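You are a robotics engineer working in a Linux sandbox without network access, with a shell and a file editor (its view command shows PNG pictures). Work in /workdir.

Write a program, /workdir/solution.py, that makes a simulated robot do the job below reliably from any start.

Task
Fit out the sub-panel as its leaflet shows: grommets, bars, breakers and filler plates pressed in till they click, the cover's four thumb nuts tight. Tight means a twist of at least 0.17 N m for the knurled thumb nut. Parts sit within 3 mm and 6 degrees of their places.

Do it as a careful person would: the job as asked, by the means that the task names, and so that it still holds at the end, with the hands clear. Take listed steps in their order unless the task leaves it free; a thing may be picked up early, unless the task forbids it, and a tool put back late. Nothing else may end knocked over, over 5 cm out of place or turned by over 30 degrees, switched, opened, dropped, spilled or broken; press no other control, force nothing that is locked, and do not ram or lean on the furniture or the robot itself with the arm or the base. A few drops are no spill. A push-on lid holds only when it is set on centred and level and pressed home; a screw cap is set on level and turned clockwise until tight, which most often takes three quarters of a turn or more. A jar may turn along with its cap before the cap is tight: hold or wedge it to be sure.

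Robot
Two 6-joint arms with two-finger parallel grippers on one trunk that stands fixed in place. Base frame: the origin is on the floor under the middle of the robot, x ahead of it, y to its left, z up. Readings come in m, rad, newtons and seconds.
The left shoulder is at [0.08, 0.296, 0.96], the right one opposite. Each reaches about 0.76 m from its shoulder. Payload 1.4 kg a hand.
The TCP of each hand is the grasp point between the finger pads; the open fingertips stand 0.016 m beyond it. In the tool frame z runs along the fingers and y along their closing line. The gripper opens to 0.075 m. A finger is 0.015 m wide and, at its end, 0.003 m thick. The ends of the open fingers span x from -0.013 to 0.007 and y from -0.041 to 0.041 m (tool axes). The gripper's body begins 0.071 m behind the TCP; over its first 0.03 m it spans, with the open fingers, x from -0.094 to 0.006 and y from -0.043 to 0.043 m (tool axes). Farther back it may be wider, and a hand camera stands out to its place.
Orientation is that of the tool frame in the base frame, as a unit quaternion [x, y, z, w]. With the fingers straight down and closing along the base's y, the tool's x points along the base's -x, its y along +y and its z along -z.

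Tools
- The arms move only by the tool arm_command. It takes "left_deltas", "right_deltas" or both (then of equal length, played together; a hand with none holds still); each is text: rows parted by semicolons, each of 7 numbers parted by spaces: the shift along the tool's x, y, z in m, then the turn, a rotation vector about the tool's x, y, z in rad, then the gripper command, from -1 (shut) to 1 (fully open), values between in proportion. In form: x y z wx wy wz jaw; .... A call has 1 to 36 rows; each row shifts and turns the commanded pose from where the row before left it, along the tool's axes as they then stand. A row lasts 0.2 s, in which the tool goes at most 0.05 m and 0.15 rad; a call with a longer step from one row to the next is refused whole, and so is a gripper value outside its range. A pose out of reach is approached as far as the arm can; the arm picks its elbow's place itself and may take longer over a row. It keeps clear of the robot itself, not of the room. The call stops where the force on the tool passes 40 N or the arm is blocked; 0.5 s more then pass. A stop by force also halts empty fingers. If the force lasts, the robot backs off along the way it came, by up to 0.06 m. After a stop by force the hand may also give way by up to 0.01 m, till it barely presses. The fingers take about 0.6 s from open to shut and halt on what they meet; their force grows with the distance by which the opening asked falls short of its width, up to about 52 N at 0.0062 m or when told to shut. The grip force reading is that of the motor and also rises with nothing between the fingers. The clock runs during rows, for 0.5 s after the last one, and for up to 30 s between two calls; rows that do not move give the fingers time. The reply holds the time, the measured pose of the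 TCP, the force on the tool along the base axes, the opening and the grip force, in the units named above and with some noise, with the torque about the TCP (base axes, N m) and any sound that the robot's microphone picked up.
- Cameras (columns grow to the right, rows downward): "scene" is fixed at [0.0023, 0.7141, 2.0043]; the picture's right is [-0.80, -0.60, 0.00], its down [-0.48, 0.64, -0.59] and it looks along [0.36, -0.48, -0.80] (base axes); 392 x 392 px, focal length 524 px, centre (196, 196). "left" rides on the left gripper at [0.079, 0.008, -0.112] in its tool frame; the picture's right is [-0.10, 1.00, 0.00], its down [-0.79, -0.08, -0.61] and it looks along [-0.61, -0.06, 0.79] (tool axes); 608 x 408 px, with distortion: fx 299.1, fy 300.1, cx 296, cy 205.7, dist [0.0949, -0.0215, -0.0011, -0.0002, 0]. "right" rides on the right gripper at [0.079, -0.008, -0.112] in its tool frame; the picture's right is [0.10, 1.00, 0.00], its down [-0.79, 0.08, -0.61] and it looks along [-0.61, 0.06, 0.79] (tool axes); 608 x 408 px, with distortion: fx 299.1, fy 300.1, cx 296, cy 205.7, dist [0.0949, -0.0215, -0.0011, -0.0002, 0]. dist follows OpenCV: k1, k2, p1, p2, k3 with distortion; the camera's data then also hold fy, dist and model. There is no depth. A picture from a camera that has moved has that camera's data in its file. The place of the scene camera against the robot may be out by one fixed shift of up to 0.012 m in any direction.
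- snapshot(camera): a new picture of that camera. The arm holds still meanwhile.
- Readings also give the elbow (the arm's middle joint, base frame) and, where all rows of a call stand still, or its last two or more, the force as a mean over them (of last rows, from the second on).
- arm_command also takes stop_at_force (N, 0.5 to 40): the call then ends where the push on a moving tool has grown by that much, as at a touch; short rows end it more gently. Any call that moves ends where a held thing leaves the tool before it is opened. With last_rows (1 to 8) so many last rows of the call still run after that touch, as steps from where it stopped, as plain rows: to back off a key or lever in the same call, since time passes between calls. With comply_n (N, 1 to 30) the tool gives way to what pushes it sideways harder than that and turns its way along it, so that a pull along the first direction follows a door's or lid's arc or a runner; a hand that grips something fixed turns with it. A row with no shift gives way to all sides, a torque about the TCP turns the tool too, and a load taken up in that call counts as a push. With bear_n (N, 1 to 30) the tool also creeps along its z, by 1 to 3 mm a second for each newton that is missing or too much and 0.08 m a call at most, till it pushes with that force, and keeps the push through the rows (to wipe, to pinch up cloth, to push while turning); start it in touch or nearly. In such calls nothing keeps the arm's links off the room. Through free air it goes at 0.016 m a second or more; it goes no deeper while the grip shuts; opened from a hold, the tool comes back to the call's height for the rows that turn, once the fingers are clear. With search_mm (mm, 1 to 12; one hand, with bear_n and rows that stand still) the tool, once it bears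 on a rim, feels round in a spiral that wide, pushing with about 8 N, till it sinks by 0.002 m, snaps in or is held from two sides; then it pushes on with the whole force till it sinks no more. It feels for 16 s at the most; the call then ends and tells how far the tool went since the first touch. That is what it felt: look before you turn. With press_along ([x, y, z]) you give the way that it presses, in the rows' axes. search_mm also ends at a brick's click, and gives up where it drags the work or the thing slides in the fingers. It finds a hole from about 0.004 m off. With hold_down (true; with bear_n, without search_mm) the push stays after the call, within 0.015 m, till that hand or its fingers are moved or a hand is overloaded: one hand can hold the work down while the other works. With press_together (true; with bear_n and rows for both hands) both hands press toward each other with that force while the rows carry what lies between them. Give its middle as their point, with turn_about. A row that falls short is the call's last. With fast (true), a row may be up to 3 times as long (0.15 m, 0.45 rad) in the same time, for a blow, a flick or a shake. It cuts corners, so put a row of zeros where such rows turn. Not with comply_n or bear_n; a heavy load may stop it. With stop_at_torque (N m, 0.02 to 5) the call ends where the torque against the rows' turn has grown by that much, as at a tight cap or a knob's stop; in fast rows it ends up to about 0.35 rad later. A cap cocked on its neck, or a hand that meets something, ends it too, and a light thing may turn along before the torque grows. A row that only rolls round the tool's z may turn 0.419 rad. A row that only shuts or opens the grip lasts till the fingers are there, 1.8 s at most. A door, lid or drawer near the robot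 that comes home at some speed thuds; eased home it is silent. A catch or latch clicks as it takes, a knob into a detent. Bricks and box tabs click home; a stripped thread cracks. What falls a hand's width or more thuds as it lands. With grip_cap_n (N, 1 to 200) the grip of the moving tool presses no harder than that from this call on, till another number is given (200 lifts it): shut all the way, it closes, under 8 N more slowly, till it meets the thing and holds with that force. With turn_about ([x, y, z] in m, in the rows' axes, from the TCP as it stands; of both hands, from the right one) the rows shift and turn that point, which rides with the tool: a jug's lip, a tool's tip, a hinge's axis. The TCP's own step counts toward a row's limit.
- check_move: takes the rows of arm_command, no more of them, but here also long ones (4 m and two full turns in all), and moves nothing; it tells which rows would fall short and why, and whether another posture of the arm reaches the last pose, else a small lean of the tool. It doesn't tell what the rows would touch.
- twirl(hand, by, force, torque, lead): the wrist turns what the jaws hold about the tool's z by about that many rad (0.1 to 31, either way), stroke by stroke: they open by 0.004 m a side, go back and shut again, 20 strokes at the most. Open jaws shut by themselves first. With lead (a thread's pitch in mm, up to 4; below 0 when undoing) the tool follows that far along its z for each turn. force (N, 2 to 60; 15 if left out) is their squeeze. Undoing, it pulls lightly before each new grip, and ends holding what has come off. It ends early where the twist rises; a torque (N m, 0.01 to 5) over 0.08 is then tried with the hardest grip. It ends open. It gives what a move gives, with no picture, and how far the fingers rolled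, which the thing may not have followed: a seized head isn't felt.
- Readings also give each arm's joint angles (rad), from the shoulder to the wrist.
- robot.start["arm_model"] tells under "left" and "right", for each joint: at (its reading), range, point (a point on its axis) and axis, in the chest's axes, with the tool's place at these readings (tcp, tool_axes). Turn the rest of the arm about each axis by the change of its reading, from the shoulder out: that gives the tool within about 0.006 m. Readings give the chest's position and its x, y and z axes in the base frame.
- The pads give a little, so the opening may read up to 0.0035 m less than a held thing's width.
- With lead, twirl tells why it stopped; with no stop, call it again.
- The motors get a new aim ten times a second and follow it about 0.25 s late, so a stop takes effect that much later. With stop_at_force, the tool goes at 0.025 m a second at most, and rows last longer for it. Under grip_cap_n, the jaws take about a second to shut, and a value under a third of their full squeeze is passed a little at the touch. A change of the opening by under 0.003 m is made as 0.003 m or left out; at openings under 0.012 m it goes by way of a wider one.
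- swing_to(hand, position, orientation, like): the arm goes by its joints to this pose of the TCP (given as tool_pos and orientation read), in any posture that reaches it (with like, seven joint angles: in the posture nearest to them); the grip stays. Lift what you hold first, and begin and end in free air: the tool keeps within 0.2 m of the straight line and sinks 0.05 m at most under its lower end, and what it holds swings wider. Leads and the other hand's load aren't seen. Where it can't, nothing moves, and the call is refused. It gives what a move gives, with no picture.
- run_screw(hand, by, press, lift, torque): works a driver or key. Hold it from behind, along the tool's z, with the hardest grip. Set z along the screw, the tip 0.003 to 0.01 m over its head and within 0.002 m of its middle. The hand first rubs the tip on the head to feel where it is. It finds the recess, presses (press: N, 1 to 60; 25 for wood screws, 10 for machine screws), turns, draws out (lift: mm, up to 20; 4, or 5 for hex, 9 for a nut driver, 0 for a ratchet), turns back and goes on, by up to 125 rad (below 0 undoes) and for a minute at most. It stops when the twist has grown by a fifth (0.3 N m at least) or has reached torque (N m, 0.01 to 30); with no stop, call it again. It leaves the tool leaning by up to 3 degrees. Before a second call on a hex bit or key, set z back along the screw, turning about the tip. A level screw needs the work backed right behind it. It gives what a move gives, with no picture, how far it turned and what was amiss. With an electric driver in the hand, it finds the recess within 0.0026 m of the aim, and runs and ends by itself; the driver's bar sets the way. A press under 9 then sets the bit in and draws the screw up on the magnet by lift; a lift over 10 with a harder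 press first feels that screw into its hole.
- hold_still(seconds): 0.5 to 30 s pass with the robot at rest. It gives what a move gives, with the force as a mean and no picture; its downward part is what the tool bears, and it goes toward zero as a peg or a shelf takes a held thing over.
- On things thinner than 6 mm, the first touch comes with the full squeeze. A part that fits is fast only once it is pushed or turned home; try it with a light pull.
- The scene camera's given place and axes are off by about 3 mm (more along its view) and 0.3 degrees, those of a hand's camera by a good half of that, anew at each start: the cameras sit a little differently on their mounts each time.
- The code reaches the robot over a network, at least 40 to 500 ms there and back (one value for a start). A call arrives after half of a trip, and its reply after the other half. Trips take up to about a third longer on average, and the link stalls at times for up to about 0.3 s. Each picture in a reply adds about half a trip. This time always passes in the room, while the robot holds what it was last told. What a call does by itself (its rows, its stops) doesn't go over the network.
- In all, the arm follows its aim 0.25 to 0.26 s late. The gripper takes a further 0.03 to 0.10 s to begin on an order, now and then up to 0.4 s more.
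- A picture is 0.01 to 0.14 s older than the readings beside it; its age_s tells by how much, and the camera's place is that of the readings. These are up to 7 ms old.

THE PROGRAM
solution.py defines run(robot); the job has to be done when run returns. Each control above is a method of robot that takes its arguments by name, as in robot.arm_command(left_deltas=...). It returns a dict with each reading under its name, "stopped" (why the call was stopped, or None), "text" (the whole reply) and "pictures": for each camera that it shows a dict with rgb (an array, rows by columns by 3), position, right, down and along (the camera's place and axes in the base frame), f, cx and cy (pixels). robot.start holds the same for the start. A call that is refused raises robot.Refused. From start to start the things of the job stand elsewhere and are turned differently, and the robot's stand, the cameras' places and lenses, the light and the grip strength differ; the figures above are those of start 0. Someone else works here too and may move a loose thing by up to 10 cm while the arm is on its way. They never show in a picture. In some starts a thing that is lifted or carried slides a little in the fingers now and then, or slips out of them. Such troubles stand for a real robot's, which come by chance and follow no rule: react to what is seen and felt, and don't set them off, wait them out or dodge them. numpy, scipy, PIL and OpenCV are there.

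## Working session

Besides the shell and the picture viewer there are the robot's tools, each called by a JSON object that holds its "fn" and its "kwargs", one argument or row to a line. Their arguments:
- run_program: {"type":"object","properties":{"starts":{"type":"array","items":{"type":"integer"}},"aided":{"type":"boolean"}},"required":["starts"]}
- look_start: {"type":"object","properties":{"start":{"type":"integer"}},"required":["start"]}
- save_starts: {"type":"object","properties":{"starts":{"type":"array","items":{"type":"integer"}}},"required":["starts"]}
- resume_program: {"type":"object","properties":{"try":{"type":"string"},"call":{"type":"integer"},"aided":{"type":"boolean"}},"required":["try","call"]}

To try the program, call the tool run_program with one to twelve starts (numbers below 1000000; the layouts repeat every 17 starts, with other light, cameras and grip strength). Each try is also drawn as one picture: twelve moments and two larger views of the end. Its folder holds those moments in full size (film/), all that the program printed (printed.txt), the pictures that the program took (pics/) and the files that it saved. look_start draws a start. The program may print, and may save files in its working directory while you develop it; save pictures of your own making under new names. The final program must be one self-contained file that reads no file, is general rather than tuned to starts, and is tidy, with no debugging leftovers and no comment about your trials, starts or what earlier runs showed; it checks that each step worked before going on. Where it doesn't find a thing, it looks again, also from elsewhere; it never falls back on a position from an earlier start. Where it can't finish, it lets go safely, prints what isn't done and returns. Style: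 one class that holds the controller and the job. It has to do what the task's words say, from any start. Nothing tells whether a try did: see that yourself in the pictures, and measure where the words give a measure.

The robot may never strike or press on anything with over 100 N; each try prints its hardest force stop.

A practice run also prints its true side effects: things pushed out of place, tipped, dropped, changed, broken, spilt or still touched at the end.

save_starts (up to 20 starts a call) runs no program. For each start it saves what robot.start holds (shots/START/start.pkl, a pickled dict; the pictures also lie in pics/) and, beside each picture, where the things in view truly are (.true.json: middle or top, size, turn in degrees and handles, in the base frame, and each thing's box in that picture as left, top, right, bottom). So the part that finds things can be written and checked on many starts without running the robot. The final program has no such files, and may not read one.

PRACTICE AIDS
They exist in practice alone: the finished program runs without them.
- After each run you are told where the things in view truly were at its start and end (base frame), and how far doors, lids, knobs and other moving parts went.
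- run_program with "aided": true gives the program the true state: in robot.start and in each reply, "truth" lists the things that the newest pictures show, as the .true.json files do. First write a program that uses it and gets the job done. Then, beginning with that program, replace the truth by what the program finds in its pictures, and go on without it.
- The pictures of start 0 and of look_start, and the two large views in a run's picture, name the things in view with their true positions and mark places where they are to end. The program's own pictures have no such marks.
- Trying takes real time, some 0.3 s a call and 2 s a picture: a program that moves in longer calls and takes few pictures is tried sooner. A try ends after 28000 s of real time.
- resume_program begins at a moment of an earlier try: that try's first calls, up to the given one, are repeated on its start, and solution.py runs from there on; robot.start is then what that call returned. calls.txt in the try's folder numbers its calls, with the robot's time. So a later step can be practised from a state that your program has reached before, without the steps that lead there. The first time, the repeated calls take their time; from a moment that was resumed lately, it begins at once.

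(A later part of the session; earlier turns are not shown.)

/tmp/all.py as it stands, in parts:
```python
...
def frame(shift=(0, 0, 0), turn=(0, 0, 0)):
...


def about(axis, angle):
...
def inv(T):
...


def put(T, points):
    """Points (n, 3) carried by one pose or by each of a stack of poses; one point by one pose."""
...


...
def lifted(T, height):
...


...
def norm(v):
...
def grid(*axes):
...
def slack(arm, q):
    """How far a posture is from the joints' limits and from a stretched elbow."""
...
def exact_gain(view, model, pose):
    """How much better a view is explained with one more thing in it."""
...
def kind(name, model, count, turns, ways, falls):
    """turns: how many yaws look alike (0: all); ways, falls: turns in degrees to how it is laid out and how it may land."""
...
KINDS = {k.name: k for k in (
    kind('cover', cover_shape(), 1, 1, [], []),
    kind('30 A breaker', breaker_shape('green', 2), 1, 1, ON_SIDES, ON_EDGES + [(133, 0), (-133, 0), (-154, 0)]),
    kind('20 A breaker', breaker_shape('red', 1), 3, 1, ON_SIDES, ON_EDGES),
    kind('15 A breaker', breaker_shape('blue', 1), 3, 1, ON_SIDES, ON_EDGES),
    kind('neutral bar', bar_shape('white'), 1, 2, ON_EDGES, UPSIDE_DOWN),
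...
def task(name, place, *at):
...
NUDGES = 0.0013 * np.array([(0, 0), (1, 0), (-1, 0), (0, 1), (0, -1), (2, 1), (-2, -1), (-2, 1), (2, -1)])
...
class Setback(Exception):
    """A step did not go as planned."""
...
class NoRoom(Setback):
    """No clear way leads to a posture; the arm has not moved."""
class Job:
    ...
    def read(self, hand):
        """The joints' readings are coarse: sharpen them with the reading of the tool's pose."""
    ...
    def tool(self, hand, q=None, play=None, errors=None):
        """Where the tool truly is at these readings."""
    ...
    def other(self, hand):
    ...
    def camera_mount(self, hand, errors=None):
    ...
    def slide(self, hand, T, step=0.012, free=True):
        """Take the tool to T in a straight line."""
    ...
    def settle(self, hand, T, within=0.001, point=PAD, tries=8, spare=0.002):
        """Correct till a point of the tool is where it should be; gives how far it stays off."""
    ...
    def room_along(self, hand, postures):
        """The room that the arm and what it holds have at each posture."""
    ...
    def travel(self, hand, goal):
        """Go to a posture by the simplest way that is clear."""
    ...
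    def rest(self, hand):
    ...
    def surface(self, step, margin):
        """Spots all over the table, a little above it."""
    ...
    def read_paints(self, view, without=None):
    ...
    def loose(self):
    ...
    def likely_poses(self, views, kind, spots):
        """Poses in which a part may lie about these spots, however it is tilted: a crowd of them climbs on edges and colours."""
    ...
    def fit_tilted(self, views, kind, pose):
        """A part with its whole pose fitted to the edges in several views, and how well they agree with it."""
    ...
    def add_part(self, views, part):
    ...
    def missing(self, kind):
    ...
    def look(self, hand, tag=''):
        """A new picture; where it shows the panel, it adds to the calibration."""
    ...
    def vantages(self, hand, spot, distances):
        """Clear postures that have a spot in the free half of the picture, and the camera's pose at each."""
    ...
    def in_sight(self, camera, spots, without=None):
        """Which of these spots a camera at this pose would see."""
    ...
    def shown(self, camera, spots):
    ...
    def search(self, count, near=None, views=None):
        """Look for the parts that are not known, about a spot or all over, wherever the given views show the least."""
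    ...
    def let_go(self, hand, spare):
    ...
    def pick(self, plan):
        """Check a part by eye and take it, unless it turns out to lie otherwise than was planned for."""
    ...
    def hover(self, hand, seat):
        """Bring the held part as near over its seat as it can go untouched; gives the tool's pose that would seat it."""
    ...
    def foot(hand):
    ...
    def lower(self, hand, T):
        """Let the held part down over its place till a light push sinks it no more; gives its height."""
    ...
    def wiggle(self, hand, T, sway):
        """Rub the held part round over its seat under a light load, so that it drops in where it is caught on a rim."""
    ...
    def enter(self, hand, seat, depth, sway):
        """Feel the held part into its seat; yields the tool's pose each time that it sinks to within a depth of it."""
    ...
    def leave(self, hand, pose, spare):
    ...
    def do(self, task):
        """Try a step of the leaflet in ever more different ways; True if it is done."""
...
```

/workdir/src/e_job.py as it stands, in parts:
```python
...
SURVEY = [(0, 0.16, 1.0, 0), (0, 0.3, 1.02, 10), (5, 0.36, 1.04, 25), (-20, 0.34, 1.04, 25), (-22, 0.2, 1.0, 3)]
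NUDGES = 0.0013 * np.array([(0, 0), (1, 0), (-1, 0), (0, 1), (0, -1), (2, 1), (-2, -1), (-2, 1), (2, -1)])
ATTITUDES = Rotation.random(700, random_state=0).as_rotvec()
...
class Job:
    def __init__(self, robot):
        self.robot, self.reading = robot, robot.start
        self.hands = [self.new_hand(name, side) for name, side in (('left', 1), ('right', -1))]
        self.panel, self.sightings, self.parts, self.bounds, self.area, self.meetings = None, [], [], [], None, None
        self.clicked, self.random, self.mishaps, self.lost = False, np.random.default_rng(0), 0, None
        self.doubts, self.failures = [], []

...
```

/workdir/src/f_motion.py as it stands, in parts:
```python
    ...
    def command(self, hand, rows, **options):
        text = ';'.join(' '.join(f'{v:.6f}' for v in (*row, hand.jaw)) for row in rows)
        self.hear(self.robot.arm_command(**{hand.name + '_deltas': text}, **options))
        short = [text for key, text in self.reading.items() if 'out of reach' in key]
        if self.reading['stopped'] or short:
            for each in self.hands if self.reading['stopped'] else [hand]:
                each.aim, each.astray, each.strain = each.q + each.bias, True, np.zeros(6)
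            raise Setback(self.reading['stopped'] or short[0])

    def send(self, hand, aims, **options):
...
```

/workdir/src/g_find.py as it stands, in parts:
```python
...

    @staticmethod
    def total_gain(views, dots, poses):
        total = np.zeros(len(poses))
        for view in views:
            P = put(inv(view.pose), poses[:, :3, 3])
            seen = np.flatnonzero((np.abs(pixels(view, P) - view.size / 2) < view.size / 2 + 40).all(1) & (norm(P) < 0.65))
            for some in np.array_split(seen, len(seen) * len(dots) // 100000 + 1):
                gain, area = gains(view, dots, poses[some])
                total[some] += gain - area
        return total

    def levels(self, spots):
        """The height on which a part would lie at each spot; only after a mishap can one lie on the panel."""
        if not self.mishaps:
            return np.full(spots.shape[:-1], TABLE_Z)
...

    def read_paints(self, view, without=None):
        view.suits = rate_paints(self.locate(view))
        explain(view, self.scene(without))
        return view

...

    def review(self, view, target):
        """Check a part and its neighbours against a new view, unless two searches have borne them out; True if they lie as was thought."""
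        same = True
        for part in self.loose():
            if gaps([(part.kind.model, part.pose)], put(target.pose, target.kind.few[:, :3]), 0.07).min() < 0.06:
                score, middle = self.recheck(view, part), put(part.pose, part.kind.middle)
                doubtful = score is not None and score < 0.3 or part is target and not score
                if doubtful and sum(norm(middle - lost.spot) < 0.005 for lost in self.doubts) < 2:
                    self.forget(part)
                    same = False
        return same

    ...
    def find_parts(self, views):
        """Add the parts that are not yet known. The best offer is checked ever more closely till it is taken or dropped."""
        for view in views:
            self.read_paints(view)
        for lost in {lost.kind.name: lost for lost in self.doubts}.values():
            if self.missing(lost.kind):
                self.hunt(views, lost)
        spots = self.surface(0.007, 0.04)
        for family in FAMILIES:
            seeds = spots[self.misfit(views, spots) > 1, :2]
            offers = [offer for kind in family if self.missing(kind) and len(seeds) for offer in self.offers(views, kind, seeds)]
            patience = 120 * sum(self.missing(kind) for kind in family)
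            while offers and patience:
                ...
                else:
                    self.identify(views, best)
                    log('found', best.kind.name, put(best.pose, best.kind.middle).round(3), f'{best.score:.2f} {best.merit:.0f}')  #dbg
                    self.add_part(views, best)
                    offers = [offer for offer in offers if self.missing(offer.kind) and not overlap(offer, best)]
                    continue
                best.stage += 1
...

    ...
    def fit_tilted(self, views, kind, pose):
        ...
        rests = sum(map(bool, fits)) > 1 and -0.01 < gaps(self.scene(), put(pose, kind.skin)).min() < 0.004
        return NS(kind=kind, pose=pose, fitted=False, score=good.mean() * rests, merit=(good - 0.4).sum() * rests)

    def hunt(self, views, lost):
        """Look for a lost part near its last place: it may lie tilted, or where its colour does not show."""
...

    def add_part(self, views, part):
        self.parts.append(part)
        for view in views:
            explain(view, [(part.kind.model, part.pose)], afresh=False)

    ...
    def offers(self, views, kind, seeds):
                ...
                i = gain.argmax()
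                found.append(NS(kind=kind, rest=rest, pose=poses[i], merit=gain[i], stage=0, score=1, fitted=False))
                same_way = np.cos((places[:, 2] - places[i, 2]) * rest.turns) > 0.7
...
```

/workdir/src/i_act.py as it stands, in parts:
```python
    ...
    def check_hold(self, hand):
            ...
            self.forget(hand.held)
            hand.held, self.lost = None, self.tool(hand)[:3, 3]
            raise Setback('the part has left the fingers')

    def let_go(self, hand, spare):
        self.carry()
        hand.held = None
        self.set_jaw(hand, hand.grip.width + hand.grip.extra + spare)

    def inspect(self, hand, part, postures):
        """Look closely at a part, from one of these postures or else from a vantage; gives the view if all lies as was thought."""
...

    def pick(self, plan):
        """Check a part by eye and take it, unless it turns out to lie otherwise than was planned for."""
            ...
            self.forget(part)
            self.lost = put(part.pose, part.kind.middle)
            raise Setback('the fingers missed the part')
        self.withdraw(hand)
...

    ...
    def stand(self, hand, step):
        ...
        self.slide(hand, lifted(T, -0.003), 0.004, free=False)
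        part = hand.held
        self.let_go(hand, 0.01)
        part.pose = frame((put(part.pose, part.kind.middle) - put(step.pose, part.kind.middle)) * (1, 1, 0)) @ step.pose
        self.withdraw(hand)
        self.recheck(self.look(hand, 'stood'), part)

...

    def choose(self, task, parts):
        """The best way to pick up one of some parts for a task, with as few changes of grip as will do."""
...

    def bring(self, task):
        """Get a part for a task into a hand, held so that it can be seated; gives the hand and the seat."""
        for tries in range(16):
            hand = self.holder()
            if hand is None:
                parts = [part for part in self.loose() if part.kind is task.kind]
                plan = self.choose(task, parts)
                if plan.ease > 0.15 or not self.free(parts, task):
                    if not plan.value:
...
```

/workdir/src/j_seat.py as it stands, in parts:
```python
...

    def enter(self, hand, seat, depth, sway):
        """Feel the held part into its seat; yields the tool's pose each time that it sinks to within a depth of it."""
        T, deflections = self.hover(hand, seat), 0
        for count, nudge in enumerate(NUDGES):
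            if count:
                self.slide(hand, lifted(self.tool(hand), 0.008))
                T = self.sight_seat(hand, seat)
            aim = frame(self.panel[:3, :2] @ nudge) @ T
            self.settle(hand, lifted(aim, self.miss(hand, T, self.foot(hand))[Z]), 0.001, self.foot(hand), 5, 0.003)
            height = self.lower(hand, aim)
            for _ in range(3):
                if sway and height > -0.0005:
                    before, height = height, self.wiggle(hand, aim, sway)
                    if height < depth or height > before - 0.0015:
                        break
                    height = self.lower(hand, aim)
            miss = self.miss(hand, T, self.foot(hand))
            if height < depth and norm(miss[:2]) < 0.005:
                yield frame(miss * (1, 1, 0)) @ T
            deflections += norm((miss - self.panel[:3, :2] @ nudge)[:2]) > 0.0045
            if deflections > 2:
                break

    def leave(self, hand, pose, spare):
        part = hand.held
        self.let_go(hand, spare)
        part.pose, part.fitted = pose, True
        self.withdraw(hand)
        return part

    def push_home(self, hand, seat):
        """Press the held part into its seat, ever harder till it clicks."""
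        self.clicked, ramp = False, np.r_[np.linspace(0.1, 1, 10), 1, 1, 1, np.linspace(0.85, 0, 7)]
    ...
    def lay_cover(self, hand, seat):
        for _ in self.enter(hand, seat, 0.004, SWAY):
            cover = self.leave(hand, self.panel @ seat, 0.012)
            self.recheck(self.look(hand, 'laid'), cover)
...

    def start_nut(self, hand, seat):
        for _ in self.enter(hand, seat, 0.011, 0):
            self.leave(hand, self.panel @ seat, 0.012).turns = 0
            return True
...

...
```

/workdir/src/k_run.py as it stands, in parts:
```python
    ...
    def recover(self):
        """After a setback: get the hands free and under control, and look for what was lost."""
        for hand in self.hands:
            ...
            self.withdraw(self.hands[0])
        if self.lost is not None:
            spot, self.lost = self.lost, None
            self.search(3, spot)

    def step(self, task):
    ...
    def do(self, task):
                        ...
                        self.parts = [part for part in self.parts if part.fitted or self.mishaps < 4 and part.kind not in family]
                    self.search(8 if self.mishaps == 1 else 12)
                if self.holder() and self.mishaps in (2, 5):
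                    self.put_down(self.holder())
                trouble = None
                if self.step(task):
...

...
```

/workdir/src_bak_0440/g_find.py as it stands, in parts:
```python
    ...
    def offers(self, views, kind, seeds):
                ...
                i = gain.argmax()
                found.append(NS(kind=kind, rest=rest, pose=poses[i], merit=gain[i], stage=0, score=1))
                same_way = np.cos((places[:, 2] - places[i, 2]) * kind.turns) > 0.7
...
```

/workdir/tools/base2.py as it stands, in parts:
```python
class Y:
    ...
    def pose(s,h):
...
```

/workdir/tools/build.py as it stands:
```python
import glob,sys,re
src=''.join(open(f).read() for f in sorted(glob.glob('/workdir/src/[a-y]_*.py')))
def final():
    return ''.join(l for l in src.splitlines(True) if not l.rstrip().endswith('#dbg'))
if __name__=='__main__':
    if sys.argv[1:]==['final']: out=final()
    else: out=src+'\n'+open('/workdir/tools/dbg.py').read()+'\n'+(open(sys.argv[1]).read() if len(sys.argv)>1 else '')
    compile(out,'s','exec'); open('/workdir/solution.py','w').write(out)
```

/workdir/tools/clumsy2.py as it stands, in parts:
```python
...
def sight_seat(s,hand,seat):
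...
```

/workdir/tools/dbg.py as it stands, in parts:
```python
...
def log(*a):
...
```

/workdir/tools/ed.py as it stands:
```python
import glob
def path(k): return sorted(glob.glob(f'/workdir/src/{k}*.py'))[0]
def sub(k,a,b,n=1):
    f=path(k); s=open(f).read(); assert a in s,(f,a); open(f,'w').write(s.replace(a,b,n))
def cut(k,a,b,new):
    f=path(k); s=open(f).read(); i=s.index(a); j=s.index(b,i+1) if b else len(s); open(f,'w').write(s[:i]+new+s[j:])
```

```bash
cd /workdir; grep -n "def exact_gain" -A16 src/b_vision.py; for r in 039 040 041 042 043; do cat runs/${r}_*/log.txt; done | awk '/identify/ {print}' | sed 's/.*identify//' | tr -d '[]' | awk '{m=-1e9; for(i=1;i<=NF;i++) if ($i ~ /^-?[0-9]+\.$/) {c++; if(c>1 && $i+0>m) m=$i+0}; c=0; print m}' | sort -n | awk '{a[NR]=$1} END {for(p=0;p<=20;p++) printf "%d ", a[int(1+(NR-1)*p/20)]; print NR}'; for r in 037 038 039 040 041 042 043; do grep -H -B2 -E "identify.* [0-9]{2,}\." runs/${r}_*/log.txt | grep -E "recheck|identify" | cut -c6-130; done | grep -B1 identify | grep -v '^--' | tail -70
```

```text
299:def exact_gain(view, model, pose):
300-    """How much better a view is explained with one more thing in it."""
301-    trial = NS(**{**vars(view), 'depth': view.depth.copy(), 'known': view.known.copy()})
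302-    explain(trial, [(model, pose)], afresh=False)
303-    return (trial.known - view.known).sum()
304-
305-
306-def gains(view, dots, poses):
307-    """For each pose: how much better the picture is explained with the thing there, and the pixels seen."""
308-    T = (inv(view.pose) @ poses).astype(np.float32)
309-    dots = dots.astype(np.float32)
310-    P = T[:, :3, :3] @ dots[:, :3].T + T[:, :3, 3:]
311-    facing = -(np.einsum('nji,nj->ni', T[:, :3, :3], T[:, :3, 3]) @ dots[:, 3:6].T + (dots[:, :3] * dots[:, 3:6]).sum(1))
312-    depth = np.maximum(P[:, Z], 0.01)
313-    u, v = (((P[:, i] / depth * view.f + view.centre[i]) / COARSE + 0.5).clip(0, view.depth.shape[1 - i] - 1).astype(int)
314-            for i in (X, Y))
315-    area = np.maximum(facing, 0) * dots[:, 7] * view.f ** 2 / depth ** 3 * (depth < view.depth[v, u] + 0.003)
-79939 -36992 -4790 -2959 -2116 -1793 -1381 -1061 -903 -776 -652 -478 -355 -226 -181 -127 -55 0 47 241 1348 858
043_start68/log.txt-[661 1727]    recheck 20 A breaker 0.60 247/858 [ 0.   0.1 -0. ] [-0. -0. -2.]
043_start68/log.txt:[661 1727]    identify 30 A breaker [   0. 1224.]
043_start68/log.txt-[664 1739]    recheck 30 A breaker 0.55 304/1368 [-0.7  4.7 -1.5] [  0.  -0. -10.]
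043_start68/log.txt:[664 1739]    identify 30 A breaker [  0. 165.]
043_start68/log.txt-[667 1752]    recheck 20 A breaker 0.60 248/858 [-0.1 -0.3  0.1] [-0. -0. -0.]
043_start68/log.txt:[667 1752]    identify 30 A breaker [   0. 1173.]
043_start68/log.txt-[670 1765]    recheck 30 A breaker 0.65 320/1368 [-0.6  5.2 -0.5] [ 0. -0.  0.]
043_start68/log.txt:[670 1765]    identify 30 A breaker [  0. 241.]
043_start68/log.txt-[673 1777]    recheck 20 A breaker 0.64 246/858 [ 0.3  0.8 -0.2] [-0. -0.  2.]
043_start68/log.txt:[673 1777]    identify 30 A breaker [   0. 1135.]
043_start68/log.txt-[676 1790]    recheck 30 A breaker 0.65 318/1368 [-0.8  4.2 -0.9] [ 0. -0. -3.]
043_start68/log.txt:[676 1790]    identify 30 A breaker [  0. 220.]
043_start68/log.txt-[679 1802]    recheck 20 A breaker 0.61 233/858 [-0.1 -0.8  0.1] [-0. -0.  1.]
043_start68/log.txt:[679 1802]    identify 30 A breaker [  0. 720.]
043_start68/log.txt-[682 1815]    recheck 30 A breaker 0.63 318/1368 [-0.5  5.  -1. ] [ 0. -0. -8.]
043_start68/log.txt:[682 1815]    identify 30 A breaker [  0. 213.]
043_start68/log.txt-[685 1827]    recheck 20 A breaker 0.61 248/858 [ 0.2  0.  -0. ] [-0. -0. -2.]
043_start68/log.txt:[685 1827]    identify 30 A breaker [   0. 1246.]
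043_start68/log.txt-[688 1840]    recheck 30 A breaker 0.54 310/1368 [-0.8  5.3 -1.5] [-0. -0. -8.]
043_start68/log.txt:[688 1840]    identify 30 A breaker [  0. 141.]
043_start68/log.txt-[691 1852]    recheck 20 A breaker 0.61 246/858 [-0.3  0.1 -0. ] [-0. -0.  1.]
043_start68/log.txt:[691 1852]    identify 30 A breaker [   0. 1167.]
043_start68/log.txt-[694 1865]    recheck 30 A breaker 0.66 315/1368 [-0.7  5.2 -0.8] [ 0. -0.  1.]
043_start68/log.txt:[694 1865]    identify 30 A breaker [  0. 228.]
043_start68/log.txt-[697 1878]    recheck 20 A breaker 0.60 259/858 [ 0.2 -0.  -0.1] [-0. -0. -0.]
043_start68/log.txt:[697 1878]    identify 30 A breaker [  0. 692.]
043_start68/log.txt-[700 1890]    recheck 30 A breaker 0.65 317/1368 [-1.   5.5 -0.7] [ 0. -0. -1.]
043_start68/log.txt:[700 1890]    identify 30 A breaker [  0. 225.]
043_start68/log.txt-[703 1903]    recheck 20 A breaker 0.60 240/858 [-0.1 -0.3 -0. ] [-0. -0. -1.]
043_start68/log.txt:[703 1903]    identify 30 A breaker [  0. 682.]
043_start68/log.txt-[706 1916]    recheck 30 A breaker 0.66 310/1368 [-1.   4.7 -0.9] [ 0. -0. -1.]
043_start68/log.txt:[706 1916]    identify 30 A breaker [  0. 156.]
043_start68/log.txt-[709 1928]    recheck 20 A breaker 0.60 237/858 [ 0.1 -0.   0. ] [-0. -0.  2.]
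043_start68/log.txt:[709 1928]    identify 30 A breaker [  0. 710.]
043_start68/log.txt-[712 1941]    recheck 30 A breaker 0.64 318/1368 [-0.8  4.8 -1. ] [ 0. -0. -6.]
043_start68/log.txt:[712 1941]    identify 30 A breaker [  0. 202.]
043_start68/log.txt-[715 1953]    recheck 20 A breaker 0.62 245/858 [ 0.   0.2 -0.1] [-0. -1.  0.]
043_start68/log.txt:[715 1953]    identify 30 A breaker [   0. 1188.]
043_start68/log.txt-[718 1966]    recheck 30 A breaker 0.64 307/1368 [-0.7  5.2 -0.9] [ 0. -0. -1.]
043_start68/log.txt:[718 1966]    identify 30 A breaker [  0. 192.]
043_start68/log.txt-[721 1978]    recheck 20 A breaker 0.62 245/858 [-0.1 -0.2  0. ] [-0. -1. -1.]
043_start68/log.txt:[721 1978]    identify 30 A breaker [   0. 1190.]
043_start68/log.txt-[724 1991]    recheck 30 A breaker 0.66 314/1368 [-0.9  5.2 -0.9] [ 0. -0. -6.]
043_start68/log.txt:[724 1991]    identify 30 A breaker [  0. 195.]
043_start68/log.txt-[727 2003]    recheck 20 A breaker 0.62 250/858 [-0.2 -0.3  0.1] [-0. -0. -3.]
043_start68/log.txt:[727 2003]    identify 30 A breaker [   0. 1201.]
043_start68/log.txt-[730 2016]    recheck 30 A breaker 0.63 317/1368 [-0.3  5.  -1.1] [ 0. -0. -6.]
043_start68/log.txt:[730 2016]    identify 30 A breaker [  0. 225.]
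043_start68/log.txt-[733 2028]    recheck 20 A breaker 0.63 246/858 [ 0.1  0.4 -0.1] [-0. -0.  2.]
043_start68/log.txt:[733 2028]    identify 30 A breaker [   0. 1181.]
043_start68/log.txt-[736 2040]    recheck 30 A breaker 0.64 318/1368 [-0.4  4.8 -0.9] [ 0. -0. -5.]
043_start68/log.txt:[736 2040]    identify 30 A breaker [  0. 250.]
043_start68/log.txt-[739 2053]    recheck 20 A breaker 0.63 244/858 [0.1 0.1 0. ] [-0. -1.  1.]
043_start68/log.txt:[739 2053]    identify 30 A breaker [   0. 1232.]
043_start68/log.txt-[742 2066]    recheck 30 A breaker 0.65 311/1368 [-0.7  5.3 -1.1] [ 0. -0. -3.]
043_start68/log.txt:[742 2066]    identify 30 A breaker [  0. 219.]
043_start68/log.txt-[745 2078]    recheck 20 A breaker 0.60 240/858 [-0.2 -0.7  0.2] [-0. -0. -1.]
043_start68/log.txt:[745 2078]    identify 30 A breaker [  0. 678.]
043_start68/log.txt-[748 2091]    recheck 30 A breaker 0.66 318/1368 [-0.4  5.5 -1. ] [  0.  -0. -12.]
043_start68/log.txt:[748 2091]    identify 30 A breaker [  0. 212.]
043_start68/log.txt-[751 2103]    recheck 20 A breaker 0.61 246/858 [-0.1  1.2 -0.1] [-0. -0.  2.]
043_start68/log.txt:[751 2103]    identify 30 A breaker [   0. 1348.]
043_start68/log.txt-[754 2116]    recheck 30 A breaker 0.65 317/1368 [-0.4  4.4 -1.1] [ 0. -0. -7.]
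043_start68/log.txt:[754 2116]    identify 30 A breaker [  0. 230.]
043_start68/log.txt-[757 2128]    recheck 20 A breaker 0.60 252/858 [ 0.5 -0.3  0. ] [-0. -0. -1.]
043_start68/log.txt:[757 2128]    identify 30 A breaker [   0. 1220.]
043_start71/log.txt-[652 1745]    identify 15 A breaker [   0. -302. -524. -699.]
043_start71/log.txt:[652 1745]    identify 15 A breaker [   0.  159. -356. -320.]
043_start71/log.txt-[703 1958]    identify 20 A breaker [   0. -388. -665. -946.]
043_start71/log.txt:[703 1958]    identify 15 A breaker [   0.   19. -304. -226.]cat: 'runs/039_*/log.txt': No such file or directory
cat: 'runs/040_*/log.txt': No such file or directory
grep: runs/039_*/log.txt: No such file or directory
grep: runs/040_*/log.txt: No such file or directory
```

```bash
cd /workdir; ls runs | tr '\n' ' ' | tail -c 900; echo; for r in 036 037 038 041 042 043; do for d in runs/${r}_*; do [ $d = runs/043_start68 ] && continue; [ -f $d/log.txt ] && python3 - $d <<'EOF'
import sys,re
L=open(sys.argv[1]+'/log.txt').read().splitlines()
for i,l in enumerate(L):
    if 'identify' in l and not (i+1<len(L) and ' found ' in L[i+1]) and 'hunted' not in L[i-1]:
        m=[float(x) for x in re.findall(r'-?\d+\.',l.split('breaker')[-1].split('bar')[-1].split('plate')[-1].split('cover')[-1])]
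        if len(m)>1 and max(m[1:])>40: print(sys.argv[1][5:],l[:90])
EOF
done; done; grep -h -A1 identify runs/04[123]_*/log.txt | grep -B1 ' found ' | grep identify | grep breaker | sed 's/.*breaker//' | tr -d '[]' | awk '{a=-1e9;b=-1e9; for(i=1;i<=NF;i++){v=$i+0; if(v>a){b=a;a=v} else if(v>b) b=v}; print a-b}' | sort -n | awk '{a[NR]=$1} END {for(p=0;p<=10;p++) printf "%d ", a[int(1+(NR-1)*p/10)]; print NR}'; grep -l "end for end" runs/0[34]*/log.txt
```

```text
tart8 021_start10 021_start6 021_start8 022_start8 023_start10 023_start6 024_start6 025_start10 025_start8 026_start10 026_start6 027_start6 028_start6 029_start6 030_start6 031_start6 032_start10 032_start11 032_start6 032_start8 033_start8 034_start17 034_start18 034_start19 034_start20 034_start21 034_start22 034_start23 034_start24 034_start25 034_start26 034_start27 034_start28 037_start29 037_start30 037_start31 037_start32 037_start33 037_start35 037_start36 037_start39 038_start23 038_start29 038_start31 038_start32 038_start33 038_start35 038_start36 038_start39 039_start31 040_start31 041_start34 041_start37 041_start40 041_start42 041_start43 041_start45 041_start47 041_start48 042_start51 042_start54 042_start55 042_start57 042_start58 042_start59 042_start60 042_start65 043_start53 043_start56 043_start61 043_start62 043_start63 043_start68 043_start71 043_start77 x035_s24 
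037_start31 [1069 2773]    identify 15 A breaker [-87. -15.   0. 146.]
037_start39 [889 1810]    identify 20 A breaker [  0.  59. -35. -13.]
038_start31 [309 917]    identify neutral bar [   0. 1034.]
042_start55 [444 930]    identify 15 A breaker [   0.   59. -263. -276.]
043_start53 [901 2969]    identify 15 A breaker [   0.  725. -848. -477.]
043_start56 [1022 3195]    identify 15 A breaker [   0.  146. -380. -308.]
043_start62 [275 622]    identify 30 A breaker [  0. 321.]
043_start63 [1695 4528]    identify 20 A breaker [  0. 308.  84. 388.]
0 54 122 175 298 425 592 856 1043 1666 4301 280
runs/038_start39/log.txt
runs/041_start43/log.txt
runs/043_start53/log.txt
```

```bash
cd /workdir; cat src/c_models.py | cut -c1-190 | head -60; cat tools/u4.py; cat tools/sg
```

```text
# ---------------------------------------------------------------- the things of the job

TABLE_Z = 0.74
PANEL_HEIGHT = 22
PITCH, SLOT_Y, SLOT_Z = 26.23, 17.8, 10
HOLES = [(-75, 81), (0, 81), (75, 81)]
SEAT_X, SEAT_Y = 65, -64.1
STUDS = [(-147.2, -87.35), (147.2, 87.35), (147.2, -87.35), (-147.2, 87.35)]
RIM = 61.6


def ridge(axis, at, width, span, **options):
    """A rib or rail of the slots, at a place along an axis."""
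    pts = [(at + s * half, t, z) for s in (-1, 1) for t in span for half, z in ((width / 2, SLOT_Z), (width / 2, 14.7), (0.9, 16.3))]
    return solid('black', np.array(pts)[:, [axis, 1 - axis, Z]], step=6, **options)


def panel_shape():
    """x runs to the right, y to the back, z up from the panel's floor."""
    solids = [box('steel', 330, 210, (-3.2, 0), step=8), box('board', 360, 236, (-PANEL_HEIGHT, -3.2), step=8),
              box('black', 271.6, (-22.6, 58.8), (0, SLOT_Z), step=5)]
    for s, paint in ((-1, 'white'), (1, 'green')):
        solids += [box('steel', (s * 162.5, s * 165), 210, (0, RIM), step=6), box('steel', 330, (s * 102.5, s * 105), (0, RIM), step=6),
                   ridge(Y, SLOT_Y + s * 36.6, 6, (-133, 133)),
                   box(paint, (s * SEAT_X - 50, s * SEAT_X + 50), (SEAT_Y - 13.1, SEAT_Y + 13.1), (0, 7.8), top=0.9, step=4)]
    for x, y in STUDS:
        solids += [box('steel', np.sign(x) * np.array([132.3, 165]), np.sign(y) * np.array([72.4, 105]), (RIM - 1.9, RIM), step=3),
                   rod('metal', (x, y), 5, (RIM, RIM + 18.1), sides=12)]
    solids += [rod('hole', at, 22.2, (0, 0.1), sides=24) for at in HOLES]
    solids += [ridge(X, k * PITCH, 5.3, (SLOT_Y - 36, SLOT_Y + 36), edges=abs(k) == 5) for k in range(-5, 6)]
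    for x in np.arange(-4.5, 5) * PITCH:
        solids.append(box('copper', (x - 6, x + 6), (25, 46.9), (SLOT_Z, SLOT_Z + 0.1), step=3))
    return shape(solids)


def finger_solids(side):
    """One finger in the tool's frame, with its pad on y = 0; rows are x, z and its inner and outer y."""
    pieces = [[(-5.7, 15, 0, 2.2), (6.6, 15, 0, 2.2), (7.9, -14, 0, 6.6), (-27, -14, 0, 6.6)],
              [(7.9, -14, 0, 6.6), (-27, -14, 0, 6.6), (8, -55, 2.9, 23.5), (-50, -55, 0, 23.5), (-46, -35, 0, 14)],
              [(8.5, -55, 2, 24), (-76, -46, 0, 24), (-60, -42, 0, 21), (9, -68, 2, 24), (-97, -68, 0, 24), (-97, -60, 0, 24)],
              [(-5.7, 15, 0, 2.2), (-27, -14, 0, 6.6), (-32.6, -14, 0, 7.5), (-46, -35, 0, 14), (-52, -35, 0, 14)]]
    return [solid('hand', [(x, side * y, z) for x, z, *ys in rows for y in ys], step=2, edges=i < 2)
            for i, rows in enumerate(pieces)]


PANEL = panel_shape()
FINGERS = {side: shape(finger_solids(side)) for side in (-1, 1)}
PALM = shape([box('hand', (-94, 9), 92, (-101, -57), edges=False), rod('hand', (-44, 0), 58, (-165, -101), edges=False)])
TABLE = shape([box('wood', 2000, 2000, (-20, 0), edges=False)])
TRUNK = shape([box('hand', (-200, 161), 810, (793, 858)), box('hand', (-200, 110), 810, (0, 880)),
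               *(rod('hand', (60, y), 146, (800, 1020), sides=8) for y in (-300, 300))])
BACKDROP = shape([box('board', 1200, (205, 500), (-20, 300), edges=False)])
CLUTTER = shape([box('board', 1200, (-250, 205), (-20, 60), edges=False)])
PANEL_DOTS = speckles(PANEL, 1600)
PANEL_DOTS = PANEL_DOTS[(PANEL_DOTS[:, 5] > 0.5) | (PANEL_DOTS[:, 4] < -0.5)]
PANEL_DOTS[np.isin(PANEL_DOTS[:, 6], COLOURS), 7] *= 40

# The hand as an obstacle and as points to keep clear; the farther from the fingertips, the more room a point needs.
CAMERA = put(about(Y, -0.657), grid((-14, 14), (-23, 23), (-14, 14))) + (88, 0, -124)
WRIST = shape([box('hand', (-95, 8), 89, (-101, -68)), PALM.solids[1], box('hand', (-80, -8), 80, (-200, -150)),
from dev import *
import re
def drops(run):
    L=[(int(m[1]),m[2]) for l in open(f'/workdir/runs/{run}/log.txt') if (m:=re.match(r'\[(\d+) \d+\] (.*)',l))]; out=[]
    for i,(n,s) in enumerate(L):
        if s.startswith('DROPTEST'):
            name=s[9:s.index(' [')]; spot=np.array(s[s.index('[')+1:-1].split(),float)
            v=[int(t.split()[1]) for m,t in L[i:] if t.strip().startswith('view') and 'search' in t][:3]
            h=next((t for m,t in L[i:] if t.startswith('hunted '+name)),''); r=next((t for m,t in L[i:] if t.startswith('RESULT')),'')
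            out.append(NS(run=run,call=n,name=name,spot=spot,views=v,hunt=h.split()[-2:],res=r.split('tries')[0].split()[-1:]+r.split('tries')[-1].split()[:1]))
    return out
if __name__=='__main__':
    ims=[];lab=[]
    for run in eval(sys.argv[1]):
        V=kept(run)
        for d in drops(run):
            g=np.r_[d.spot[:2],0.78]; c=lambda v:pixels(v,put(inv(v.pose),g))
            v=min((V[i] for i in d.views),key=lambda v:-(v.pose[2,3]-g[2])/norm(v.pose[:3,3]-g)+(abs(c(v)[0]-296)<60 and c(v)[1]>190)); u=np.clip(c(v),(150,110),(458,298))
            ims.append(overlay(v,1,(u[0]-150,u[1]-110,u[0]+150,u[1]+110),marks=False)); lab.append(f'{run[-2:]} {d.call} {d.name[:4]} {d.hunt[0]} {" ".join(d.res)}')
    sheet(ims,5,labels=lab)
#!/usr/bin/env python3
# sg RUN task[,task..] | from to : compact log
import sys,glob,re
f=glob.glob(f'/workdir/runs/{sys.argv[1]}*/log.txt')[0]
L=[(int(m[1]),m[2]) for l in open(f) if (m:=re.match(r'\[(\d+) \d+\] (.*)',l))]
if len(sys.argv)>3: spans=[(int(sys.argv[2]),int(sys.argv[3]))]
else:
    spans=[]
    for t in sys.argv[2].split(','):
        i=next(i for i,(n,s) in enumerate(L) if s.endswith('task '+t) and 'CHECK' in s)
        j=next((n for n,s in L[i:] if s.startswith('RESULT')),L[-1][0]); spans.append((L[i][0]+(t!='0')*0,j))
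for a,b in spans:
    out=[];view=''
    for n,s in L:
        if not a<=n<=b: continue
        s=re.sub(r'\s+',' ',s.strip()).replace('[ ','[').replace(' ]',']')
        w=s.split()[0]
        if w=='view': view=s.split()[1]; continue
        if w in('settle','panel','held','local','recheck','wiggled','identify','CHECKPOINT','stroke','nut','twist','regain','reply:','offered','RESULT') or w=='thrust' and 'False' in s: continue
        if w=='travel':
            r=int(s.split('room')[1].split()[0])
            if r<-3: out.append(f'T{r}')
            continue
        if w=='closed':
            x=s.split(); 
            if abs(float(x[1])-float(x[3])+1.2)>3: out.append(f'closed {x[1]}/{x[3]}')
            continue
        if w=='down': s='dn '+s.split('|')[-2].strip()
        s=s.replace(' breaker','').replace('depth ','d').replace('value ','v').replace('then ','>').replace('thumb ','')
        s=re.sub(r'\[0?(-?0?\.\d{1,3})\d* (-?)0?(\.\d{1,3})\d* [\d.]+\]',r'(\1 \2\3)',s)
        if w=='SEARCH': s='SEARCH '+s.split()[1]
        if w=='thrust': s='click'+s.split()[1]
        if w=='FORGET': s='FORGET'+s[6:]+' v'+view
        if w in('pick','SETBACK','FAILED','hand','stand','ASIDE','PUSH'): s=f'\n{n} '+s
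        out.append(s[:125])
    lines=' | '.join(out).replace(' | \n','\n').split('\n'); key=lambda l:re.sub(r'[-\d.]+','',l); prev=None;k=0
    for l in lines+['']:
        if key(l)==prev and l: k+=1; continue
        if k: print(f'    ... {k} more alike')
        k=0; prev=key(l)
        if l: print(l[:420])
```

```bash
cd /workdir; tools/sg 043_start63 0 | cut -c1-170 | head -90
```

```text
found cover (.407 -.497) 0.54 128332 | found 15 A (.541 .148) 0.64 38043 | found 20 A (.403 .127) 0.73 30910 | found 20 A (.572 .298) 0.62 25953 | found 15 A (.308 .163) 
39 pick grommet right d0 v0.78 >seat ease 0.92 (.275 -.015) | seat right d0 v0.86 | DROPTEST grommet (.535 -.042) | FORGET grommet (.543 -.04) v17
52 SETBACK hole 1 the part has left the fingers | SEARCH 3 | hunted grommet (.563 -.051) (.57 -.5) 0.46 9
60 pick grommet right d0 v0.47 >seat ease 0.57 (.342 -.255) | T-5 | seat right d0 v0.90 | T-5 | dn -0.4 2.6 22.0 | dn 0.1 1.7 21.5 | dn 2.5 0.7 21.5 | dn -18.4 -5.8 13.1
126 SETBACK hole 1 stopped in row 30 (right hand): the force on the tool passed its limit at 40 N (the readings are from aft
137 pick grommet left d0 v0.56 >seat ease 0.92 (.26 -.128) | seat left d0 v0.74 | dn 1.0 0.8 20.3 | dn 0.4 1.9 21.0 | dn -1.2 1.6 20.8 | dn 2.0 -1.8 21.6 | dn 1.1 -0.4 21
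279 FAILED hole 1 | seat left d0 v0.20 | dn 0.6 2.1 20.9 | dn 0.3 -0.3 20.8 | dn 0.1 -0.3 21.2 | dn 1.4 0.4 21.1 | dn 1.5 2.5 20.9 | dn 1.0 2.1 21.7 | dn 1.0 2.8 21.4 | d
418 FAILED hole 1
418 stand left d1 v0.18
424 pick grommet right d0 v0.44 >seat ease 0.87 (.262 -.133) | seat right d0 v0.70 | dn 0.4 1.1 22.0 | dn -0.9 2.9 21.7 | dn -0.1 3.8 21.6 | dn -1.6 2.9 22.2 | dn -1.0 3.
557 FAILED hole 1
564 pick grommet right d1 v0.23 >seat ease 0.87 (.262 -.131) | seat right d0 v0.28 | dn -0.6 1.7 21.9 | dn 0.8 2.0 21.5 | dn -1.9 1.9 21.4 | dn -2.7 2.6 21.4 | dn -1.5 3.
690 FAILED hole 1 | seat right d0 v0.14 | dn 0.0 2.0 21.7 | dn -0.5 1.9 21.1 | dn 0.0 2.8 21.1 | dn -0.8 1.4 21.3 | dn -2.4 3.6 21.4 | dn -2.2 2.3 21.2 | dn -1.6 1.0 21.6
828 FAILED hole 1 | T-7 | escape 10 of 1019 room 4.5 | escape 10 of 1338 room 18.5
```

```bash
cd /workdir; cat > /tmp/e.py <<'EOF'
from ed import *
# 1 identify hysteresis
cut('g','    @staticmethod\n    def identify','    def read_paints','''    @staticmethod
    def identify(views, part):
        """Tell by its colours whether a part is another of the same form or lies end for end; True if it was mistaken.
        It takes stronger signs to undo such a correction than it took to make it."""
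        kinds = [part.kind] + [kind for kind in KINDS.values() if kind is not part.kind and np.allclose(kind.model.corners, part.kind.model.corners)]
        options = [(kind, part.pose @ about(Z, turn)) for kind in kinds for turn in (0, np.pi)[:1 + (kind.turns == 1)]]
        merits = np.array([sum(exact_gain(view, kind.model, pose) for view in views) for kind, pose in options])
        if len(options) > 1: log('   identify', part.kind.name, (merits - merits[0]).round())  #dbg
        mistaken = merits.max() - merits[0] > part.lead
        if mistaken:
            (part.kind, part.pose), part.lead = options[merits.argmax()], merits.max() - merits[0]
        return mistaken

''')
sub('g','''                    self.identify(views, best)
                    log('found', best.kind.name, put(best.pose, best.kind.middle).round(3), f'{best.score:.2f} {best.merit:.0f}')  #dbg
                    self.add_part(views, best)
''','''                    self.add_part(views, best)
                    log('found', best.kind.name, put(best.pose, best.kind.middle).round(3), f'{best.score:.2f} {best.merit:.0f}')  #dbg
''')
sub('g','''        self.parts.append(part)
''','''        part.fitted, part.lead, part.turns = False, 40, 0
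        self.identify(views, part)
        part.lead = 40
        self.parts.append(part)
''')
sub('g',"stage=0, score=1, fitted=False)","stage=0, score=1)")
sub('g',"NS(kind=kind, pose=pose, fitted=False, score","NS(kind=kind, pose=pose, score")
# 2 still rows
sub('f','''            raise Setback(self.reading['stopped'] or short[0])
''','''        if self.reading['stopped'] or short and np.abs(rows).max() > 1e-6:
            raise Setback(self.reading['stopped'] or short[0])
''')
sub('j','''        part = hand.held
        self.let_go(hand, spare)
        part.pose, part.fitted = pose, True
''','''        part, hand.held = hand.held, None
        part.pose, part.fitted = pose, True
        self.let_go(hand, spare)
''')
sub('j',"self.leave(hand, self.panel @ seat, 0.012).turns = 0","self.leave(hand, self.panel @ seat, 0.012)")
# 3 nudges
sub('e',"NUDGES = 0.0013 * np.array([(0, 0), (1, 0), (-1, 0), (0, 1), (0, -1), (2, 1), (-2, -1), (-2, 1), (2, -1)])","NUDGES = grid(np.linspace(-0.005, 0.005, 21), np.linspace(-0.005, 0.005, 21), [0])")
cut('j','    def enter(','    def leave(','''    def enter(self, hand, seat, depth, sway):
        """Feel the held part into its seat; yields the tool's pose each time that it sinks to within a depth of it.
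        Each try goes where the seat is likeliest to be; a camera errs the most along its line of sight."""
        T, deflections = self.hover(hand, seat), 0
        sight = put(T, self.foot(hand)) - (T @ self.camera_mount(hand))[:3, 3]
        spread = 0.001 ** 2 * np.eye(3) + 0.0025 ** 2 * np.outer(sight * (1, 1, 0), sight * (1, 1, 0)) / (sight @ sight)
        odds = np.exp(-0.5 * (NUDGES @ np.linalg.inv(spread) * NUDGES).sum(1))
        for count in range(9 if sway else 14):
            if count:
                self.slide(hand, lifted(self.tool(hand), 0.008))
                T = self.sight_seat(hand, seat)
            nudge = NUDGES[(np.exp(-(norm(NUDGES[:, None] - NUDGES) / 0.0014) ** 2) @ odds).argmax()]
            aim = frame(nudge) @ T
            self.settle(hand, lifted(aim, self.miss(hand, T, self.foot(hand))[Z]), 0.001, self.foot(hand), 5, 0.003)
            height = self.lower(hand, aim)
            for _ in range(3):
                if sway and height > -0.0005:
                    before, height = height, self.wiggle(hand, aim, sway)
                    if height < depth or height > before - 0.0015:
                        break
                    height = self.lower(hand, aim)
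            miss = self.miss(hand, T, self.foot(hand)) * (1, 1, 0)
            log('   nudged', (nudge[:2] * 1000).round(1), (miss[:2] * 1000).round(1), (sight / norm(sight)).round(2), f'{height * 1000:.1f}')  #dbg
            if height < depth and norm(miss) < 0.006:
                yield frame(miss) @ T
            for tried in (miss, nudge):
                odds *= 1 - 0.6 * np.exp(-(norm(NUDGES - tried) / 0.0016) ** 2)
            deflections += norm(miss - nudge) > 0.0045
            if deflections > 2:
                break

''')
# 4 lost parts
sub('e',"self.clicked, self.random, self.mishaps, self.lost = False, np.random.default_rng(0), 0, None\n        self.doubts, self.failures = [], []","self.clicked, self.random, self.mishaps, self.doubts, self.failures = False, np.random.default_rng(0), 0, [], []")
sub('i_act',"            hand.held, self.lost = None, self.tool(hand)[:3, 3]\n","            hand.held = None\n")
sub('i_act',"            self.lost = put(part.pose, part.kind.middle)\n","")
sub('k','''        if self.lost is not None:
            spot, self.lost = self.lost, None
            self.search(3, spot)
''','')
sub('k',"get the hands free and under control, and look for what was lost.","get the hands free and under control.")
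sub('k',"                self.lost = None\n","")
sub('k','''                    self.search(8 if self.mishaps == 1 else 12)
''','''                    self.search(8 if self.mishaps == 1 else 12)
                elif self.mishaps and self.losses():
                    self.search(3, [lost.spot for lost in self.losses()])
''')
sub('g','''        for lost in {lost.kind.name: lost for lost in self.doubts}.values():
            if self.missing(lost.kind):
                self.hunt(views, lost)
''','''        for lost in self.losses():
            self.hunt(views, lost)
''')
sub('g','''    def review(''','''    def losses(self):
        """For each kind of which a part is missing, where one was last lost."""
        return [lost for lost in {lost.kind.name: lost for lost in self.doubts}.values() if self.missing(lost.kind)]

    def review(''')
cut('g','    def hunt(','    def add_part','''    def likeliest(self, views, kind, spot, reach):
        """The part of a kind, within reach of a spot, that agrees best with the views that show the most there."""
        spots = self.surface(0.005, 0.04)
        spots = spots[norm((spots - spot)[:, :2]) < reach]
        if not len(spots) or len(views) < 2:
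            return NS(score=0)
        views = sorted(views, key=lambda view: -self.shown(view.pose, spots[::len(spots) // 150 + 1]).sum())[:5]
        part = max((self.fit_tilted(views, kind, pose) for pose in self.likely_poses(views, kind, spots)), key=lambda part: part.merit)
        log('hunted', kind.name, put(part.pose, part.kind.middle).round(3), part.pose[Z, :3].round(2), f'{part.score:.2f} {part.merit:.0f}')  #dbg
        return part

    def hunt(self, views, lost):
        """Look for a lost part near its last place: it may lie tilted, or where its colour does not show."""
        part, close = self.likeliest(views, lost.kind, lost.spot, 0.15), []
        if 0.3 < part.score < 0.58:
            for _ in range(3):
                with suppress(NoRoom):
                    hand = self.approach([hand for hand in self.hands if not hand.held], part, close)
                    close.append(self.read_paints(self.look(hand, 'close')))
            views += close
            if len(close) > 1:
                part = self.likeliest(close, lost.kind, put(part.pose, part.kind.middle), 0.02 + part.kind.radius)
        if part.score > 0.5:
            self.add_part(views, part)

''')
cut('i_act','    def inspect(','    def pick(','''    def approach(self, hands, part, views=()):
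        """Take one of these hands to where it sees the most of a part from close by, and otherwise than these views do."""
        spot, dots, best = put(part.pose, part.kind.middle), put(part.pose, part.kind.few[:, :3]), NS(merit=-1)
        for hand in hands:
            for posture, camera in zip(*self.vantages(hand, spot, (0.06, 0.1, 0.15, 0.22))):
                novelty = min([0.1] + [norm((camera - view.pose)[:3, 3]) for view in views])
                merit = novelty * self.in_sight(camera, dots, part).mean() / norm(camera[:3, 3] - spot)
                best = NS(merit=merit, hand=hand, posture=posture) if merit > best.merit else best
        if best.merit < 0:
            raise NoRoom('there is no clear view of the part')
        self.rest(self.other(best.hand))
        self.travel(best.hand, best.posture)
        return best.hand

    def inspect(self, hand, part, postures):
        """Look closely at a part, from one of these postures or else from a vantage; gives the view if all lies as was thought."""
        self.rest(self.other(hand))
        merits = np.minimum(slack(hand.arm, postures) / 10, self.room_along(hand, postures)).clip(-1, 0.012)
        if merits.max(initial=0) < 0.003:
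            self.approach([hand], part)
        else:
            self.travel(hand, postures[merits.argmax()])
        view, spot = self.look(hand, 'inspect'), put(part.pose, part.kind.middle)
        return view if self.review(view, part) else self.search(2, spot, [view])

''')
sub('i_act','''                parts = [part for part in self.loose() if part.kind is task.kind]
''','''                parts = [part for part in self.loose() if part.kind is task.kind]
                parts = [part for part in parts if self.in_panel(part) and self.mishaps < 5] or parts
''')
sub('i_act','''    def choose(''','''    def in_panel(self, part):
        return (np.abs(put(inv(self.panel) @ part.pose, part.kind.middle)[:2]) < (0.165, 0.105)).all()

    def choose(''')
sub('i_act',"Get a part for a task into a hand, held so that it can be seated; gives the hand and the seat.","Get a part for a task into a hand, held so that it can be seated; gives the hand and the seat.\n        One that has fallen into the panel goes first, since it would be in the way.")
EOF
cd tools; PYTHONPATH=. python3 /tmp/e.py; cd ..; grep -n "self.lost\|\.fitted\b" src/*.py tools/*.py | grep -v "part.fitted\|other.fitted" | head; cat tools/clumsy2.py; cat tools/full2.py | tail -5
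```

```text
tools/dry.py:63:            c[0].pose,c[0].fitted=J.panel@tk.seat,True
tools/u1.py:7:    for p in J.parts: p.fitted=any(t.kind is p.kind and norm((J.panel@t.seat-p.pose)[:3,3])<0.004 for t in LEAFLET)
tools/u3.py:15:        near=[p for p in P if not p.fitted and norm(put(p.pose,p.kind.middle)-spot)<0.11][:3]
LAYOUTS=np.array([(.559,-.084),(.574,-.092),(.47,-.132),(.481,-.184),(.525,-.03),(.516,-.138),(.431,-.025),(.502,-.074),(.473,-.026),(.52,-.032),(.467,-.031),(.464,.018),(.476,-.122),(.474,-.083),(.36,-.136),(.422,.021),(.415,.025)])
def clumsy(J): return norm(LAYOUTS-J.panel[:2,3]).argmin() in CLUMSY
_sight=Job.sight_seat
def sight_seat(s,hand,seat):
    if clumsy(s) and s.mishaps==0 and hand.held.kind.name!='cover':
        r=np.random.default_rng(_n[0]); T=frame(r.uniform((-0.03,-0.04,0.01),(0.03,0.04,0.03)))@s.tool(hand)
        with suppress(Setback): s.travel(hand,s.joints(hand,T)) if slack(hand.arm,s.joints(hand,T))>0.05 else 0
        log('DROPTEST',hand.held.kind.name,s.tool(hand)[:3,3].round(3))
        hand.jaw=min(1,2*(hand.width+0.012)/FULL_OPENING-1); s.command(hand,np.zeros((3,6))); hand.jaw=-1; s.command(hand,np.zeros((5,6))); s.check_hold(hand)
    return _sight(s,hand,seat)
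Job.sight_seat=sight_seat
            except Setback: break
    J.clear_away()
    checkpoint(J,'end'); print('undone',bad)

def run(robot): trial(robot,range(19))
```

```bash
cd /workdir; head -3 tools/full2.py | cut -c1-100; grep -n CLUMSY tools/full2.py | cut -c1-80; tools/r <<'EOF'
from dev import *
for sight in ([0.08,0,-0.12],[0.12,0,-0.06]):
    sight=np.array(sight)
    spread = 0.001 ** 2 * np.eye(3) + 0.0025 ** 2 * np.outer(sight * (1, 1, 0), sight * (1, 1, 0)) / (sight @ sight)
    odds = np.exp(-0.5 * (NUDGES @ np.linalg.inv(spread) * NUDGES).sum(1)); out=[]
    for c in range(14):
        nudge = NUDGES[(np.exp(-(norm(NUDGES[:, None] - NUDGES) / 0.0014) ** 2) @ odds).argmax()]
        out.append(tuple((nudge[:2]*1000).round(1).tolist()))
        for tried in (nudge, nudge): odds *= 1 - 0.6 * np.exp(-(norm(NUDGES - tried) / 0.0016) ** 2)
    print(out)
EOF
```

```text
CLUMSY=(2,12,5,3,7)
LAYOUTS=np.array([(.559,-.084),(.574,-.092),(.47,-.132),(.481,-.184),(.525,-.03),(.516,-.138),(.431,
def clumsy(J): return norm(LAYOUTS-J.panel[:2,3]).argmin() in CLUMSY
1:CLUMSY=(2,12,5,3,7)
3:def clumsy(J): return norm(LAYOUTS-J.panel[:2,3]).argmin() in CLUMSY
[(0.0, 0.0), (-1.5, 0.0), (1.5, 0.0), (-2.0, 0.0), (2.0, 0.0), (0.0, 1.5), (0.0, -1.5), (-3.0, 0.0), (3.0, 0.0), (-1.5, 1.5), (1.5, -1.5), (-2.0, -1.5), (2.0, 1.5), (4.0, -0.5)]
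[(0.0, 0.0), (2.0, 0.0), (-2.0, 0.0), (3.0, 0.0), (-3.0, 0.0), (0.0, 0.0), (4.0, 0.0), (-4.0, 0.0), (0.0, 1.5), (0.0, -1.5), (2.0, -1.5), (-2.0, 1.5), (2.5, 1.5), (-2.5, -1.5)]
```

```bash
cd /workdir; cp -r src src_bak_044
python3 tools/build.py tools/full2.py
```

```text
(no output)
```

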